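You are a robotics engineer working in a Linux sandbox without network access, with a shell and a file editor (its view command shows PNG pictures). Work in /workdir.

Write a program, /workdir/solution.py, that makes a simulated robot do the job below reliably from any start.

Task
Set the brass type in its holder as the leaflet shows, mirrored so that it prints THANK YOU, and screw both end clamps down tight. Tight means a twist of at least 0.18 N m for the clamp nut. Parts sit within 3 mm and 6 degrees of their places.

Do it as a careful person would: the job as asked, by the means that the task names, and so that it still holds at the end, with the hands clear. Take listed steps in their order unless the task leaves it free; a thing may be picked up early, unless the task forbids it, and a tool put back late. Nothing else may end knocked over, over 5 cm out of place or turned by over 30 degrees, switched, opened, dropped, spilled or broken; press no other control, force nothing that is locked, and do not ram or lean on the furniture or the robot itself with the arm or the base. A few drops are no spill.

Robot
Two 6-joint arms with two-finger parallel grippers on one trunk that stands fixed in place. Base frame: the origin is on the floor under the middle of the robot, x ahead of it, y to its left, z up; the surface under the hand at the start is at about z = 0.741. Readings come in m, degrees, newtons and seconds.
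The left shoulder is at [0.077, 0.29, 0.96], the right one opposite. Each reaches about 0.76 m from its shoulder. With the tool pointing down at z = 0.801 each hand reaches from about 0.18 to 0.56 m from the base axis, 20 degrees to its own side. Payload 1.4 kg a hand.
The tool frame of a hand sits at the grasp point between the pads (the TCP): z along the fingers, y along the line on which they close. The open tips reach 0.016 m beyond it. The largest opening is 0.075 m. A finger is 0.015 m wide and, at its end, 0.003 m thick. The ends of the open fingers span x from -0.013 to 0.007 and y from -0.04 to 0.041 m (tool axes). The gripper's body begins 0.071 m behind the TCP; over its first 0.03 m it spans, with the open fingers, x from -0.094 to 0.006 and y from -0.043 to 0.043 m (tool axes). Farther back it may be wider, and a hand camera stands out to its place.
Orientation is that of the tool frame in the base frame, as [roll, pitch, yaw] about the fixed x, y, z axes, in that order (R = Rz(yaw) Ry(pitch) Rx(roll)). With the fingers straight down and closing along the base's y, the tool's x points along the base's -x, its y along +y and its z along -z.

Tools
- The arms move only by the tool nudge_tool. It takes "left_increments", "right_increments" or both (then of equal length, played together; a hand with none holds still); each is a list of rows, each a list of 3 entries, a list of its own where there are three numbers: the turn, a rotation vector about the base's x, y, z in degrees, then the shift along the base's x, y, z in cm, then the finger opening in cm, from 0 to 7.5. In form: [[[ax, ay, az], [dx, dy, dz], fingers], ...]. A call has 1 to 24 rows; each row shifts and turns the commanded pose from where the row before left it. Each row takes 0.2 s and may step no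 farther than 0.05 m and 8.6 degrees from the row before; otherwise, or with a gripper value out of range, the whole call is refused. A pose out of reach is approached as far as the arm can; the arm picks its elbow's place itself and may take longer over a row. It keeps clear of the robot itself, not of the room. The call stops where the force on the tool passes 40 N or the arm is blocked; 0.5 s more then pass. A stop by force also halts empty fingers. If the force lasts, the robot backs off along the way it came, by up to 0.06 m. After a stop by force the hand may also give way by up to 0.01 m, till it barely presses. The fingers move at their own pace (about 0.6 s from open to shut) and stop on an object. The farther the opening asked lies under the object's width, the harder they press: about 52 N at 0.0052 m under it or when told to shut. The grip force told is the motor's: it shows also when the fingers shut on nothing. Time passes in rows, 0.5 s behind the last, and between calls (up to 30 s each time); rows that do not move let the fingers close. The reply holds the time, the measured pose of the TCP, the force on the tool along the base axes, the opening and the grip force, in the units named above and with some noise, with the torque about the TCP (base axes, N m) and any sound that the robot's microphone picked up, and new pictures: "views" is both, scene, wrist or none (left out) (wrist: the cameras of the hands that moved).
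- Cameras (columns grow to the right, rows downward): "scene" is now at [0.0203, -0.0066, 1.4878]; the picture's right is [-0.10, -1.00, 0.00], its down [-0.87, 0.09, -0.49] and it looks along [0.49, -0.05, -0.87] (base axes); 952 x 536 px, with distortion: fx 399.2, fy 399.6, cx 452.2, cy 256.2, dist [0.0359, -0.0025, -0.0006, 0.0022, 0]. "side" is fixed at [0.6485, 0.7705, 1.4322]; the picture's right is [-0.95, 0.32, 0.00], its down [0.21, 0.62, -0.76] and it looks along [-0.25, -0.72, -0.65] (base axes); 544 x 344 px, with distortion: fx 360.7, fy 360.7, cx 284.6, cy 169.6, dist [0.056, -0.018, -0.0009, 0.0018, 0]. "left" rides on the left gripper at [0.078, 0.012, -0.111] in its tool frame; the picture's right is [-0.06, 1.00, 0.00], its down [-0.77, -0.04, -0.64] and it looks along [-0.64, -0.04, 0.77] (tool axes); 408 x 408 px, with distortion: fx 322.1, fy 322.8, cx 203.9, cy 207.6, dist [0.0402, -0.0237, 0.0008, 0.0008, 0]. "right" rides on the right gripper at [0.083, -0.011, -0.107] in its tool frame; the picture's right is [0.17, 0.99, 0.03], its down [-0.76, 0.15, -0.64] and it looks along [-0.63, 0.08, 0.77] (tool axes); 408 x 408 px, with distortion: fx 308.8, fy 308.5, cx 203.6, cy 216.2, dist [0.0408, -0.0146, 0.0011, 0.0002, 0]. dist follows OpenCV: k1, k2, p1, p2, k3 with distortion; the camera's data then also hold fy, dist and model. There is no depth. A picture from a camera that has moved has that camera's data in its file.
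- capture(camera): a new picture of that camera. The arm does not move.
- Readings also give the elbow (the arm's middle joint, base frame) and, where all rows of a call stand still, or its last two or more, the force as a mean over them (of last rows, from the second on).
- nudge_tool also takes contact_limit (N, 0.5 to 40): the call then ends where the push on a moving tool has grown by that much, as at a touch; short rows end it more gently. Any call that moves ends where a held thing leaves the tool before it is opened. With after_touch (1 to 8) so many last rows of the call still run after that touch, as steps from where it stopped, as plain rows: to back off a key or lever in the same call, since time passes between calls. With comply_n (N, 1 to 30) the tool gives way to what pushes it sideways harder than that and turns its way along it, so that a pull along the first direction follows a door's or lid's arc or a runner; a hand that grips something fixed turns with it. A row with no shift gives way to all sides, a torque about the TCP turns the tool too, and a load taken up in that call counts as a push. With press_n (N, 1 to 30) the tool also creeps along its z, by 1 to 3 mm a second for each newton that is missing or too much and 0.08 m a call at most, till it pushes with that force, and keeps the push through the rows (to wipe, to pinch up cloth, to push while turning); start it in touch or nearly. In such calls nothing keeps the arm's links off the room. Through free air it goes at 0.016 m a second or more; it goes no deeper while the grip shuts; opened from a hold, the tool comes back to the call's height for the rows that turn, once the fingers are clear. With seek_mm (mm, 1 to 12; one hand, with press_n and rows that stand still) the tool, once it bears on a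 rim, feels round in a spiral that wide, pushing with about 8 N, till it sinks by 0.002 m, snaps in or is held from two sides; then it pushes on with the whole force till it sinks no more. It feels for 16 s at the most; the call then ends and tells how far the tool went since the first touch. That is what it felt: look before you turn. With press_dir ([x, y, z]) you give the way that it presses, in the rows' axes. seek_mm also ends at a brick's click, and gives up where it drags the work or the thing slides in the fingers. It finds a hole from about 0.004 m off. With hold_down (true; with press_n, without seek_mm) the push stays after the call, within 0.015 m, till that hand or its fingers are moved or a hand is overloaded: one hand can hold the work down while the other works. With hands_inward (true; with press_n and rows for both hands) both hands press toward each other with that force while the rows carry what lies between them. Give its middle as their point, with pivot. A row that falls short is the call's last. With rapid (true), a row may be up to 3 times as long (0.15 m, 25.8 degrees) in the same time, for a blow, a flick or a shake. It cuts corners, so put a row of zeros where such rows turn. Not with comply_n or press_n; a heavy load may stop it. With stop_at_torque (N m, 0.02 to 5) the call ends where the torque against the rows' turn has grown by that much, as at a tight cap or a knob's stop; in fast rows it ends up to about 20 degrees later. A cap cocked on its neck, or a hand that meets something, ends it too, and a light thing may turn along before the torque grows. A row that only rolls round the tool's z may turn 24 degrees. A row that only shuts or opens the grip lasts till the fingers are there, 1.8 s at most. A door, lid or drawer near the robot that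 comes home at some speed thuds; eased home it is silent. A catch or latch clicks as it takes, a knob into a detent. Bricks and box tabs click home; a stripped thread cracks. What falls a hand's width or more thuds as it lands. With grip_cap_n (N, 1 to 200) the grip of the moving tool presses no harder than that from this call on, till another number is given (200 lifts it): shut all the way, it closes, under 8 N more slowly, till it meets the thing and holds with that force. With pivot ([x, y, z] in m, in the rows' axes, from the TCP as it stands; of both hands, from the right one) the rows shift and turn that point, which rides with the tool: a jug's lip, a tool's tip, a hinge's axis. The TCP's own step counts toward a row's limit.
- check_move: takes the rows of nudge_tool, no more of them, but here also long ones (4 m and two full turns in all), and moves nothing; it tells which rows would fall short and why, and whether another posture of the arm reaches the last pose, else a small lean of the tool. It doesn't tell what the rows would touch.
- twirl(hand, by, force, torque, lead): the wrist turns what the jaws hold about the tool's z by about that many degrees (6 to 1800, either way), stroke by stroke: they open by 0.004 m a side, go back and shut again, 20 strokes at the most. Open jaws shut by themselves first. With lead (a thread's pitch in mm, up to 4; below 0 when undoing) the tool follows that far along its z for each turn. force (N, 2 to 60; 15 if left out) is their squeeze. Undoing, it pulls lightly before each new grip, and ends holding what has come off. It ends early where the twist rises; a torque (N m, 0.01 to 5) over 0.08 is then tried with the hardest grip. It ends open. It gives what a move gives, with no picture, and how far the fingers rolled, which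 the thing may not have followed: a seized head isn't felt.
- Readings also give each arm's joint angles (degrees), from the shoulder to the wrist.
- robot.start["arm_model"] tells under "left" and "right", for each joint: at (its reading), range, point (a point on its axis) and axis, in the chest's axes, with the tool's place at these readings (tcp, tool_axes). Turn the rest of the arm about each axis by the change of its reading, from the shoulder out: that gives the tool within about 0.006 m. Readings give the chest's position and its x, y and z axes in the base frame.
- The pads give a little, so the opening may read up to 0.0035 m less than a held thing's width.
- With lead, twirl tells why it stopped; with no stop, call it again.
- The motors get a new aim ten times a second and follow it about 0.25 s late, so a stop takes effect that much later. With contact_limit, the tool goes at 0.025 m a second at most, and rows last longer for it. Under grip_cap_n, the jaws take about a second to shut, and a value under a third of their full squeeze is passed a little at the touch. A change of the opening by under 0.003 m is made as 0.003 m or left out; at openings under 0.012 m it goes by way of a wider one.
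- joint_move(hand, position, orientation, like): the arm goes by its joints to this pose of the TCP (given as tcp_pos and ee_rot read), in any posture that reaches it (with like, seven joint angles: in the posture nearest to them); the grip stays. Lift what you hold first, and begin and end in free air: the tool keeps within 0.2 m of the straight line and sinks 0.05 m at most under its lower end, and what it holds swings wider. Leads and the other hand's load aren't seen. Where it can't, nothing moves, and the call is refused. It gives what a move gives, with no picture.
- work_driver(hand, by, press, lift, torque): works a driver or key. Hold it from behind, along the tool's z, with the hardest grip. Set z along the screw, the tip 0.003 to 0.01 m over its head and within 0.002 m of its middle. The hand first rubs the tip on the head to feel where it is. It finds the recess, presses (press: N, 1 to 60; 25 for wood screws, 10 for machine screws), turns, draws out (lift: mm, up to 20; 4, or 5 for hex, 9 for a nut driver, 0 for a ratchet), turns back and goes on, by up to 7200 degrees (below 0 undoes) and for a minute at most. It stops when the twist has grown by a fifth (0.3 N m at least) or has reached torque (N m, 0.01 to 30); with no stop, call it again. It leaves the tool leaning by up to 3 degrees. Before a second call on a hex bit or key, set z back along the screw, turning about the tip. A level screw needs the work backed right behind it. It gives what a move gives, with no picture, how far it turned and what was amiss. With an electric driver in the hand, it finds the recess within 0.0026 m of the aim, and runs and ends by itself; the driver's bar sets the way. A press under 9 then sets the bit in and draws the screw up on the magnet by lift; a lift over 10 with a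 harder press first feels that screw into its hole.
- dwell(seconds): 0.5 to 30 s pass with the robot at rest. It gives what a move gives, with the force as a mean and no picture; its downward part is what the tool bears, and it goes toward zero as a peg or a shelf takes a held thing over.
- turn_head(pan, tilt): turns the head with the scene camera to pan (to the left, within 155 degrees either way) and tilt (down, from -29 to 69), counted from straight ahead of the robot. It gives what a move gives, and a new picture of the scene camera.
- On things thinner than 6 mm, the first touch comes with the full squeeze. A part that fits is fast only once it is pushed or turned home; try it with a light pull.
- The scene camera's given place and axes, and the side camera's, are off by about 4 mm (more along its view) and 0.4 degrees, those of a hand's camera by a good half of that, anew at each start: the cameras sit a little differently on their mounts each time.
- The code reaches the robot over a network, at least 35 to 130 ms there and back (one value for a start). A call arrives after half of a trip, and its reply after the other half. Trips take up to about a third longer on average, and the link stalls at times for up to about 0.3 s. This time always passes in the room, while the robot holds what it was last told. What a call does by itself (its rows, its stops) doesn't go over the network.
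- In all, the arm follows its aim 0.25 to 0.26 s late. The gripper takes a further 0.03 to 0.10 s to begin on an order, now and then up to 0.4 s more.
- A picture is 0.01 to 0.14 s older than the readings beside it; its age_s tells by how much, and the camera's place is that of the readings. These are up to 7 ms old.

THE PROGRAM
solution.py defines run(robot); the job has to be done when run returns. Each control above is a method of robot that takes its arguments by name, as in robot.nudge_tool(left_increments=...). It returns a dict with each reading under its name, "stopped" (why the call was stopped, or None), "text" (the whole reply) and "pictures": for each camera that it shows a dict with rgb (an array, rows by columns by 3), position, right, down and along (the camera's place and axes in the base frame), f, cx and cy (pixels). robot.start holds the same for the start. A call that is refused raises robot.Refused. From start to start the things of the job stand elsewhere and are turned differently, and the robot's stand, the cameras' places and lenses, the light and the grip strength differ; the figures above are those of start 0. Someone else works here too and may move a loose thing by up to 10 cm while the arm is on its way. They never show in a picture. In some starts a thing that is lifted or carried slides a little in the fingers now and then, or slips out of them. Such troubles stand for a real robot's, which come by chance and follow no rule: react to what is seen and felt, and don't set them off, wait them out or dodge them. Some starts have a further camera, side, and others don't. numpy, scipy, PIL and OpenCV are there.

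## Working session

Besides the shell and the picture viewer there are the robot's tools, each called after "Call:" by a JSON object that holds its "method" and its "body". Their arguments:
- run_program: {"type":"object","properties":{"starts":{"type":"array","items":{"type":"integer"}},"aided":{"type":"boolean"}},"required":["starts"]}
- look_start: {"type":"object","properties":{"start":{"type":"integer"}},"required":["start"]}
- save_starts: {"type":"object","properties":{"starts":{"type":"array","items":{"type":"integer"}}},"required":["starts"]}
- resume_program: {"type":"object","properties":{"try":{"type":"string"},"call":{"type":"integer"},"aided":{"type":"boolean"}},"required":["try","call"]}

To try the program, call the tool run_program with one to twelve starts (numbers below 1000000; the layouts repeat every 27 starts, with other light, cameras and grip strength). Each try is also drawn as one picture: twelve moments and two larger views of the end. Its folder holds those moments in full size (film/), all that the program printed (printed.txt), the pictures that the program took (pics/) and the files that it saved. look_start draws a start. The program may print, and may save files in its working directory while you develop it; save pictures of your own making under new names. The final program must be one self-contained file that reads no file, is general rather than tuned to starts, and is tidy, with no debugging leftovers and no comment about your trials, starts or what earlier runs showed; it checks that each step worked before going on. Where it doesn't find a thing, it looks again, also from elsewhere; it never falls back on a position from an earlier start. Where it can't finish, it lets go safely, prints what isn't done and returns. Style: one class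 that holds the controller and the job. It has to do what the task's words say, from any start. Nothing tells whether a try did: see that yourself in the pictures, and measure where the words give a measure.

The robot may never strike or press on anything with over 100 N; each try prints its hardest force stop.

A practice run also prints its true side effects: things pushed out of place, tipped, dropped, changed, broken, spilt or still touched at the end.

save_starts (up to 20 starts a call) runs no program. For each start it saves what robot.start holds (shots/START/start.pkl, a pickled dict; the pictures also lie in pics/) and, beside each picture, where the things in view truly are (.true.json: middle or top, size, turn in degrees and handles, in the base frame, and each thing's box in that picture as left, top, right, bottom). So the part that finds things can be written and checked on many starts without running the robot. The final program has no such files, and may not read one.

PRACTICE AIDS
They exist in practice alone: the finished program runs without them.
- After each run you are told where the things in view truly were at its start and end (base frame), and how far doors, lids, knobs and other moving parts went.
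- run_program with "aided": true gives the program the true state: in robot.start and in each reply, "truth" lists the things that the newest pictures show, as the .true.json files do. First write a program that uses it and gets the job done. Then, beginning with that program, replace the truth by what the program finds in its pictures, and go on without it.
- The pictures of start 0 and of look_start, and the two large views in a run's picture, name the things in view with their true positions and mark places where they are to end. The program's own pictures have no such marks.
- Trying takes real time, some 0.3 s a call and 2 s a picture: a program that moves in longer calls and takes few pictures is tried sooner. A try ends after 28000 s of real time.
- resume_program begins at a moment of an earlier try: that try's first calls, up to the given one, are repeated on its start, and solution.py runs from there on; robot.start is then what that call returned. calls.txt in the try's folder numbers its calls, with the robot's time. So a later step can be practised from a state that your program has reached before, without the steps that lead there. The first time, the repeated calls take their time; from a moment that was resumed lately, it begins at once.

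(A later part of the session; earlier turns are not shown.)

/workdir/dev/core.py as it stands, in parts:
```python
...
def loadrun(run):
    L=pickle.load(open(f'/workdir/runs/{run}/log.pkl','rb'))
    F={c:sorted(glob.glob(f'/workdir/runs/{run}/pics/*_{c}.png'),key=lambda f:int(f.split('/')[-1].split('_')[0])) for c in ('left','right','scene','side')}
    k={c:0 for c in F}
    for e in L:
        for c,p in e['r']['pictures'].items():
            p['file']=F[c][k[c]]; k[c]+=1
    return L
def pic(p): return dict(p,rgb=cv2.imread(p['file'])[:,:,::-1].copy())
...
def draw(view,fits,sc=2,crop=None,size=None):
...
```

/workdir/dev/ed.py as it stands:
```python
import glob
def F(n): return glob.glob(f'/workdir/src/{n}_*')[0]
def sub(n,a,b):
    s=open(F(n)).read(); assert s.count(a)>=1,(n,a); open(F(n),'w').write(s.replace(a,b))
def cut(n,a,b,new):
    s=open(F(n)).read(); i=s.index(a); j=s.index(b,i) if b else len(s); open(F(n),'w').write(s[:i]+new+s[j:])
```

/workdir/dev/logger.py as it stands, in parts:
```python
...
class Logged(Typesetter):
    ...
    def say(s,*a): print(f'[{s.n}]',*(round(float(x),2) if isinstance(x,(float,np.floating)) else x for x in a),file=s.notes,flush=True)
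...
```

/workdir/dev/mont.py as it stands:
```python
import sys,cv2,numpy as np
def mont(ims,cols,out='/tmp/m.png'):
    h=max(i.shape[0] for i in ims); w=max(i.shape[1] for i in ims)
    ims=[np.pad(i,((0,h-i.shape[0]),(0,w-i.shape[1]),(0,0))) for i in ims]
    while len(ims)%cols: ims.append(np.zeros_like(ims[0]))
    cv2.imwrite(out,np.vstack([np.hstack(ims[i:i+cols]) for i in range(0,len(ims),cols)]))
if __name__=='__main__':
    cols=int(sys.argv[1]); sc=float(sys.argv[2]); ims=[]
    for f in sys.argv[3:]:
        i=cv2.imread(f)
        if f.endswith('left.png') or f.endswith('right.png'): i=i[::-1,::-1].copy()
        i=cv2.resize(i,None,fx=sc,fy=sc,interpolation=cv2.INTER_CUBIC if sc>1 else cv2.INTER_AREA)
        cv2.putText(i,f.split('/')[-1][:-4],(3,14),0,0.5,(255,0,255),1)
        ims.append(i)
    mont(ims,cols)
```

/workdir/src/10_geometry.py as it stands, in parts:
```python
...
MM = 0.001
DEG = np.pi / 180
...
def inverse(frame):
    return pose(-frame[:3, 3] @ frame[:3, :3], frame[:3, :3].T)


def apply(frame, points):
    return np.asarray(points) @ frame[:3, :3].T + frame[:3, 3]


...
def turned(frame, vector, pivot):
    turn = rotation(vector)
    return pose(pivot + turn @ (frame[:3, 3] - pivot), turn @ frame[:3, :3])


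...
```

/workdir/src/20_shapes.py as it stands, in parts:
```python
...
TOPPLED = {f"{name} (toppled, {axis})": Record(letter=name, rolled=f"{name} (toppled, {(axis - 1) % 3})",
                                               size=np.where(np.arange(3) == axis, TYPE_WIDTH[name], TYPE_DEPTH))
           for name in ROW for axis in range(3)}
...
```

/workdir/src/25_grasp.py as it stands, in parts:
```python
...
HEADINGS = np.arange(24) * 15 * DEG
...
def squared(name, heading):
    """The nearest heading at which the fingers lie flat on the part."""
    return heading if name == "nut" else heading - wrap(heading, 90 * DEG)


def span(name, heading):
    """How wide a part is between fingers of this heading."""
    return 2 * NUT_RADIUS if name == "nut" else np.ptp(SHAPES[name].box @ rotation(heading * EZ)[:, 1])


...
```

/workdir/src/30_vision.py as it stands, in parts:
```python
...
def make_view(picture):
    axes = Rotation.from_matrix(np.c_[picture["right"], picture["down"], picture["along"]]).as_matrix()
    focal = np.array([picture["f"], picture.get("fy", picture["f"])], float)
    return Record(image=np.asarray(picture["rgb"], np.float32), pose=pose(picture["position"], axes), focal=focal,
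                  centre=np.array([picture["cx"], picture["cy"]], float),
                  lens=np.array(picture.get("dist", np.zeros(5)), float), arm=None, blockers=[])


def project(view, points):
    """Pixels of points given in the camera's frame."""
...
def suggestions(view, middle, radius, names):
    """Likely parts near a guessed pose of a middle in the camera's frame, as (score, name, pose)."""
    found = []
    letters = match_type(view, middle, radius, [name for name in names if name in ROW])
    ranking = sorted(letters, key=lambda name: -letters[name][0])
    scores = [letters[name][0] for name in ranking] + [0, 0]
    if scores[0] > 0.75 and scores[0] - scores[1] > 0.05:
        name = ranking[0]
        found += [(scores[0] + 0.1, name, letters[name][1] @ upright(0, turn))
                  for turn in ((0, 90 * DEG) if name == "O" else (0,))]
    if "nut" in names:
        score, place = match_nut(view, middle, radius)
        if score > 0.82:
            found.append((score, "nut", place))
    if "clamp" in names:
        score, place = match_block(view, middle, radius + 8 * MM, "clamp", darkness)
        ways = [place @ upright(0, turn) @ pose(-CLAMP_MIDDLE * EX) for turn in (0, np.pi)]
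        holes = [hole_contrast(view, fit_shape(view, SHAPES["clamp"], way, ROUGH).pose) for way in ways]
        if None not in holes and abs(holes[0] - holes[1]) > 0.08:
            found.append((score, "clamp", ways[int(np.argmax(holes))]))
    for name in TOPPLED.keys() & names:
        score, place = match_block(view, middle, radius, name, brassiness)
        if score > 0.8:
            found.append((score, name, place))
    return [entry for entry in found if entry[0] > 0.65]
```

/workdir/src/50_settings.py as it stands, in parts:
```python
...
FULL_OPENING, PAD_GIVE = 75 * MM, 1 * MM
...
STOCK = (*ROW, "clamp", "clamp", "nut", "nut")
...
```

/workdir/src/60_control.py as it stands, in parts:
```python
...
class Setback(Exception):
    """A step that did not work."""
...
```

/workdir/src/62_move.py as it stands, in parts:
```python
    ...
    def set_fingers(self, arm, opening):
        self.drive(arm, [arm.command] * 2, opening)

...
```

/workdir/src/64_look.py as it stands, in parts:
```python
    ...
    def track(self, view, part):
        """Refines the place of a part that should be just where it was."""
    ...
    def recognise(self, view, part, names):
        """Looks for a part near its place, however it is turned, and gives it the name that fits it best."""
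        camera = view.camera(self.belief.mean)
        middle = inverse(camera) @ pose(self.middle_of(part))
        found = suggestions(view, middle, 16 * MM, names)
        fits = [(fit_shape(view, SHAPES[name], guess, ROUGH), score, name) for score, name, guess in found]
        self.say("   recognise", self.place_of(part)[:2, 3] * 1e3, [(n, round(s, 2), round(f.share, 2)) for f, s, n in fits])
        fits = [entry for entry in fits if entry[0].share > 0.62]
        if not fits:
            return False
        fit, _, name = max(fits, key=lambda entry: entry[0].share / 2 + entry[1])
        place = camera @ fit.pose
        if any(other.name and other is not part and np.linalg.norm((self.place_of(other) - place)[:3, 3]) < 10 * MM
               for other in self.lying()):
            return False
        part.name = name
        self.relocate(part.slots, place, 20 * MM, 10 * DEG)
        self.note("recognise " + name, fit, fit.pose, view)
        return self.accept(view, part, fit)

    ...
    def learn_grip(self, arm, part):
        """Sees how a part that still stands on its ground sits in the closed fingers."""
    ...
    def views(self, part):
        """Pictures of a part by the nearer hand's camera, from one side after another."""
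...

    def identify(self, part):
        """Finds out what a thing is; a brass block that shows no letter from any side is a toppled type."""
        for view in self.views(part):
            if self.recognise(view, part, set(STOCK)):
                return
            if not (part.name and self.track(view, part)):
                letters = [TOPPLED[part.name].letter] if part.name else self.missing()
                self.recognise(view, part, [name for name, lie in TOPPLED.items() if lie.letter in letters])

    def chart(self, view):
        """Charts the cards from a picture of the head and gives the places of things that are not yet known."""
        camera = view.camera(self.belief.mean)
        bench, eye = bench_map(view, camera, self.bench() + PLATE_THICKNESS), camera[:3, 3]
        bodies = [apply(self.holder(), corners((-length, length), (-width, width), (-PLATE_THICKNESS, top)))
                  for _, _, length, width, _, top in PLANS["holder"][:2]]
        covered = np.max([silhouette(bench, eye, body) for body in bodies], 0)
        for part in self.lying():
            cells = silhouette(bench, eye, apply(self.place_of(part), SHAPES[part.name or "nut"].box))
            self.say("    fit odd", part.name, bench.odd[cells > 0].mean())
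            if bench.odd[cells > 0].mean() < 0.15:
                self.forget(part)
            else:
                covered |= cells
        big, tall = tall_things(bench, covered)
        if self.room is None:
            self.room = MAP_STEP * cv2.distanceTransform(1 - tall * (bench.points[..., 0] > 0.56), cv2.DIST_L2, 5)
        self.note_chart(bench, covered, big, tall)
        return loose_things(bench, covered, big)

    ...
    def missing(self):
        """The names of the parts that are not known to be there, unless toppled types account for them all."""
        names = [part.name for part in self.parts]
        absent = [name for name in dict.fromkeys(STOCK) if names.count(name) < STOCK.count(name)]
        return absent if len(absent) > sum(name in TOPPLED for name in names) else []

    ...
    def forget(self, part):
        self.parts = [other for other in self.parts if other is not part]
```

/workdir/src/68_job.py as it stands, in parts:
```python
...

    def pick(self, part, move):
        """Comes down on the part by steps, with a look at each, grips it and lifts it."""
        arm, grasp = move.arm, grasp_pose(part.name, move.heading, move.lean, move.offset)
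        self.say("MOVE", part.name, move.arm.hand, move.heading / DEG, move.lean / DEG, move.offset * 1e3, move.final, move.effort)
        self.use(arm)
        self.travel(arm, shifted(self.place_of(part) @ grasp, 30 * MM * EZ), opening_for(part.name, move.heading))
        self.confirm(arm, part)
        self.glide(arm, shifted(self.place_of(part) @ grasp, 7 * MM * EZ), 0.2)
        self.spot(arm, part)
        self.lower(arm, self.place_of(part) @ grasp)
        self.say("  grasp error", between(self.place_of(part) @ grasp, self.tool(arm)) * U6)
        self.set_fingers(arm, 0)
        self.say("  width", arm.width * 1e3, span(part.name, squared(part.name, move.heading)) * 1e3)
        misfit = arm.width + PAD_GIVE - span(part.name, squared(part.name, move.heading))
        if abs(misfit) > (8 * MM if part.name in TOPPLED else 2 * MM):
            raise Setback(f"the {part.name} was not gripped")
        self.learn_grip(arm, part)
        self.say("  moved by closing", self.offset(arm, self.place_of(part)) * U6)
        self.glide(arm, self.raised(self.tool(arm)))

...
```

```bash
cd /workdir/dev; grep -n "fit track clamp" ../runs/039_start58/notes.txt | head -8 | tr '\n' ' '; python3 - <<'EOF'
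from core import *
ims=[]
def at(run,ns,r=70):
    L={e['n']:e for e in loadrun(run)}
    for n in ns:
        e=L[n]; (h,p),=e['r']['pictures'].items(); v=make_view(pic(p)); f=e['fits'][-1]
        ims.append(draw(v,[],4,np.r_[project(v,apply(f['pose'],[-.012*('clamp' in f['tag']),0,.006])),r],330))
at('039_start58',[32,44,1105,1111,1113]); at('038_start33',[26,30,56],45)
L={e['n']:e for e in loadrun('038_start33')}
for n in (77,79,81):
    e=L[n]; (h,p),=e['r']['pictures'].items(); v=make_view(pic(p)); cam=e['tool'][h]@inverse([k['mount'][h] for k in L.values() if 'mount' in k][-1])
    ims.append(draw(v,[],4,np.r_[project(v,apply(inverse(cam),[.682,-.054,.745])),45],330))
mont(ims,4)
EOF
```

```text
94:[86]     fit track clamp 0.99 84 [-2.1 -0.2 -1.7  0.1  0.3 -0. ] 95:[88]     fit track clamp 1.00 84 [-1.   0.1 -1.2 -0.2  0.2  0. ] 146:[135]     fit track clamp 0.87 79 [-1.7  0.  -1.9 -1.   0.2  0.2] 822:[845]     fit track clamp 0.95 86 [-1.5 -0.6 -3.3 -0.3  0.5  0. ] 823:[847]     fit track clamp 0.92 108 [-1.6  0.4 -2.4 -0.4  0.2  0. ] 1095:[1083]     fit track clamp 0.97 108 [-1.2 -0.  -2.6  0.6  0.7 -0.1] 1097:[1087]     fit track clamp 1.00 91 [-0.2  0.5 -2.3 -0.5  0.4  0.3] 1098:[1089]     fit track clamp 0.94 86 [-1.6  0.5 -2.2 -0.4  0.5  0.1] 
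```

View /tmp/m.png

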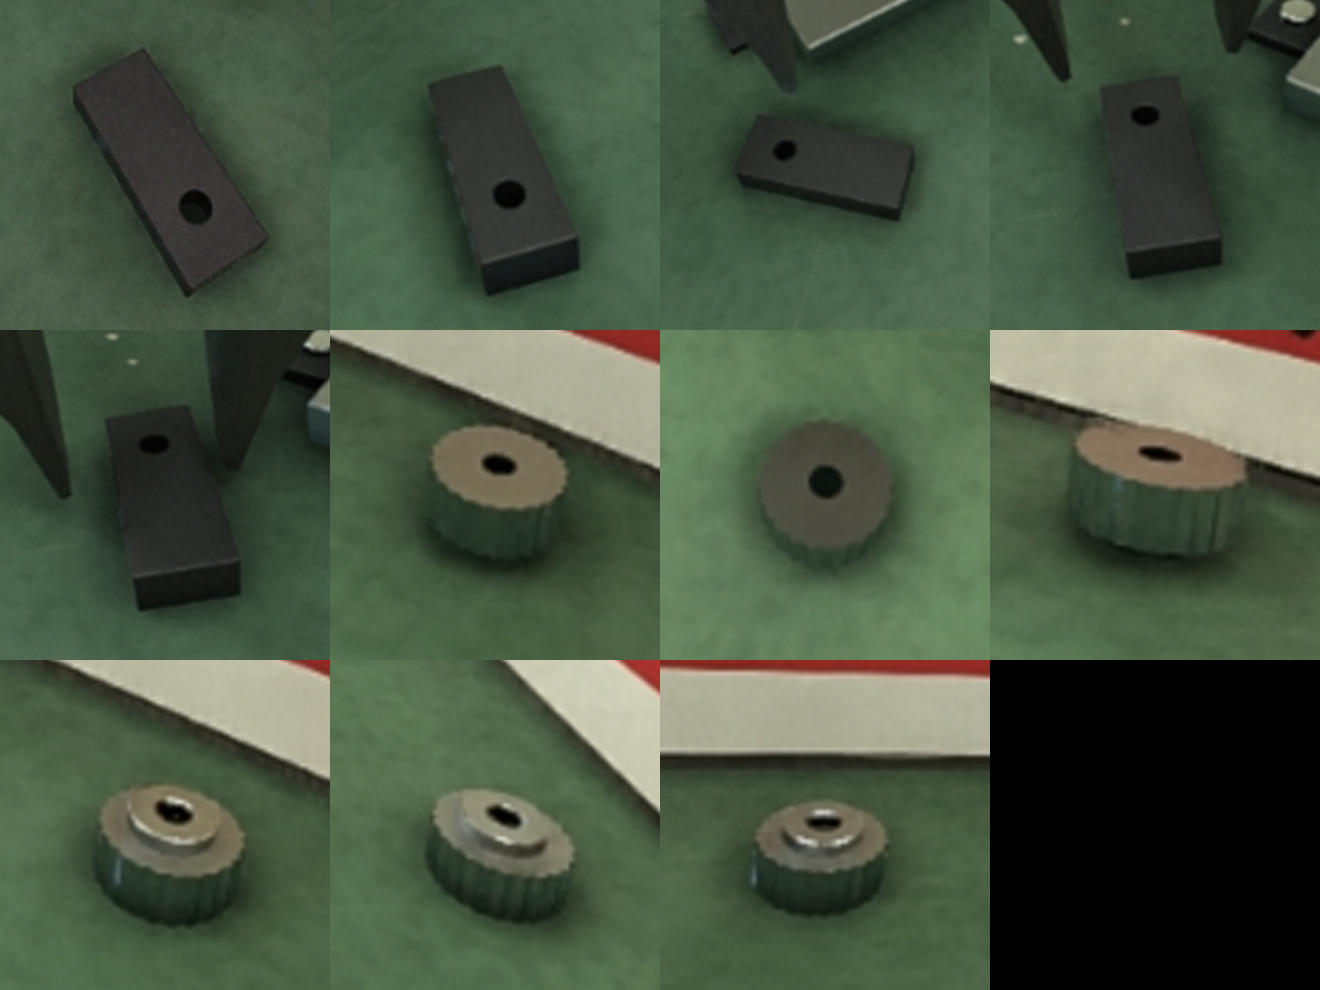

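```bash
cd /workdir; python3 - <<'EOF'
import glob,re,numpy as np,collections
C=collections.defaultdict(collections.Counter); S=collections.defaultdict(list)
for r in sorted(glob.glob('/workdir/runs/03[2479]_*')):
    name=None; out=[]
    for l in open(r+'/notes.txt'):
        m=re.match(r'\[(\d+)\] MOVE (\w+) (\w+) (\S+) (\S+) \S+ (\w+)',l)
        if m:
            name=m[2] if m[6]=='True' else None
            if name: out.append([name,m[1],m[5]])
        m=re.match(r'\[\d+\]\s+touched down \[(.*)\]',l)
        if m and name: out[-1].append('('+' '.join(m[1].split()[:3])+')')
        if re.match(r'\[\d+\]\s+recognise \[',l):
            c=eval(l[l.index('] [',8)+2:])
            if c:
                b=max(c,key=lambda x:x[1]+x[2]/2)
                if b[2]>=.62: S['type' if b[0] not in('nut','clamp') and 'topp' not in b[0] else b[0][-9:-4] if 'topp' in b[0] else b[0]].append((round(b[1]+b[2]/2,2),*b[1:]))
    for o in out:
        C[o[0] if o[0] in('nut','clamp') else 'type'][len(o)-3]+=1
        if o[0]=='nut' and len(o)>5: print(r[-11:],*o)
for k in C: print(k,sorted(C[k].items()))
for k in S: print(k,len(S[k]),sorted(S[k])[:8],np.median(S[k],0))
EOF
```

```text
37_start115 nut 197 29.0 (1. 1.3 -1.1) (1.5 1.7 -0.5) (-0.8 1.1 -1.5)
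clamp [(0, 5), (1, 41), (2, 21), (3, 8), (4, 1), (5, 1), (6, 2), (8, 2), (11, 3)]
nut [(0, 2), (1, 67), (2, 6), (3, 1)]
type [(0, 9), (1, 259), (2, 51), (3, 20), (4, 8), (5, 2), (6, 5), (8, 3), (9, 2), (11, 11)]
type 398 [(1.2, 0.89, 0.62), (1.32, 0.93, 0.78), (1.33, 0.94, 0.78), (1.34, 0.89, 0.9), (1.34, 1.0, 0.68), (1.36, 0.93, 0.87), (1.37, 0.96, 0.82), (1.37, 0.97, 0.8)] [1.48 1.02 0.93]
nut 85 [(1.15, 0.66, 0.98), (1.16, 0.66, 1.0), (1.18, 0.69, 0.98), (1.19, 0.69, 1.0), (1.2, 0.7, 1.0), (1.2, 0.71, 0.98), (1.2, 0.72, 0.96), (1.21, 0.71, 1.0)] [1.4  0.91 1.  ]
clamp 94 [(1.15, 0.71, 0.87), (1.23, 0.75, 0.97), (1.24, 0.83, 0.83), (1.26, 0.79, 0.93), (1.29, 0.79, 0.99), (1.29, 0.79, 1.0), (1.29, 0.8, 0.97), (1.29, 0.84, 0.91)] [1.37 0.89 0.97]
ppled 4 [(1.41, 0.97, 0.88), (1.44, 0.96, 0.97), (1.44, 0.98, 0.92), (1.45, 0.97, 0.96)] [1.44 0.97 0.94]
```

```bash
cd /workdir/dev; cp -r ../src ../src_039; python3 - <<'EOF'
from ed import *
# D
sub(30,'''                  for turn in ((0, 90 * DEG) if name == "O" else (0,))]''','''                  for turn in HEADINGS[:12 if name == "O" else 1]]''')
cut(68,'''        self.set_fingers(arm, 0)
        self.say("  width"''','''        self.learn_grip(arm, part)''','''        self.close_on(arm, part, squared(part.name, move.heading))
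''')
sub(68,'''    def pick(self, part, move):''','''    def close_on(self, arm, part, heading):
        """Shuts the fingers and checks the part by its width, which alone tells for sure how the O is turned."""
        self.set_fingers(arm, 0)
        self.say("  width", arm.width * 1e3, span(part.name, heading) * 1e3)
        misfit, crosswise = (abs(arm.width + PAD_GIVE - span(part.name, heading + turn)) for turn in (0, 90 * DEG))
        if part.name == "O" and crosswise < 1 * MM:
            self.belief.mean[part.slots[3]] += 90 * DEG
            raise Setback("the O stands a quarter turn from how it seemed")
        if misfit > (13 * MM if part.name == STRAY else 8 * MM if part.name in TOPPLED else 2 * MM):
            self.forget(part)
            raise Setback(f"the {part.name} was not gripped")

    def pick(self, part, move):''')
# A
sub(64,'''        fit, _, name = max(fits, key=lambda entry: entry[0].share / 2 + entry[1])
''','''        fit, _, name = max(fits, key=lambda entry: entry[0].share / 2 + entry[1])
        if name in TOPPLED and part.name in TOPPLED and self.track(view, part):
            return True
''')
cut(64,'''    def identify(self, part):''','''    def chart(self, view):''','''    def identify(self, part):
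        """Finds out what a thing is; it has toppled if it is a blank block from every side."""
        kinds = [kind_of(part.name)] if part.name else self.missing()
        names = {*STOCK, UPTURNED, *(name for name in TOPPLED if kind_of(name) in kinds)}
        for view in self.views(part):
            if self.recognise(view, part, names) and part.name not in TOPPLED:
                return

''')
EOF
grep -n "letter\b\|\.letter\|split()" ../src/*.py
```

```text
../src/20_shapes.py:9:TOPPLED = {f"{name} (toppled, {axis})": Record(letter=name, rolled=f"{name} (toppled, {(axis - 1) % 3})",
../src/30_vision.py:164:    """Scores each letter near a guessed foot pose in the camera's frame; gives name: (score, pose)."""
../src/68_job.py:271:        return self.shift(part, self.plan(part, seats[part.name.split()[0]], at_once=False))
```

```bash
cd /workdir/dev; python3 - <<'EOF'
from core import *
L=loadrun('039_start39')
print([(e['n'],e['kw']) for e in L if e['name']=='turn_head'][:22])
E=[e for e in L if e['name']=='turn_head' and e['kw']=={'pan':0,'tilt':58}]
a=E[0]; b=[e for e in E if e['n']>948][0]
for e in (a,b): print(e['r']['pictures']['scene']['position'],e['r']['pictures']['scene']['along'])
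A,B=(cv2.imread(e['r']['pictures']['scene']['file']) for e in (a,b))
D=(cv2.absdiff(cv2.GaussianBlur(A,None,1),cv2.GaussianBlur(B,None,1)).astype(int)*4).clip(0,255).astype(np.uint8)
mont([cv2.resize(i[130:400,220:700],None,fx=1.5,fy=1.5,interpolation=cv2.INTER_CUBIC) for i in (A,B,D)],2)
EOF
```

```text
[(3, {'pan': 0, 'tilt': 58}), (4, {'pan': 18, 'tilt': 52}), (23, {'pan': 0, 'tilt': 58}), (58, {'pan': 18, 'tilt': 52}), (63, {'pan': -18, 'tilt': 52}), (376, {'pan': 0, 'tilt': 58}), (386, {'pan': 18, 'tilt': 52}), (954, {'pan': 0, 'tilt': 58}), (955, {'pan': 18, 'tilt': 52}), (956, {'pan': -18, 'tilt': 52}), (957, {'pan': 0, 'tilt': 68}), (958, {'pan': 0, 'tilt': 58}), (964, {'pan': 18, 'tilt': 52}), (965, {'pan': -18, 'tilt': 52}), (966, {'pan': 0, 'tilt': 68}), (967, {'pan': 0, 'tilt': 58}), (968, {'pan': 18, 'tilt': 52}), (969, {'pan': -18, 'tilt': 52}), (970, {'pan': 0, 'tilt': 68}), (971, {'pan': 0, 'tilt': 58}), (976, {'pan': 18, 'tilt': 52}), (977, {'pan': -18, 'tilt': 52})]
[0.0237 0.0001 1.491 ] [ 0.5313  0.0008 -0.8472]
[0.0235 0.     1.4909] [ 0.5292  0.     -0.8485]
```

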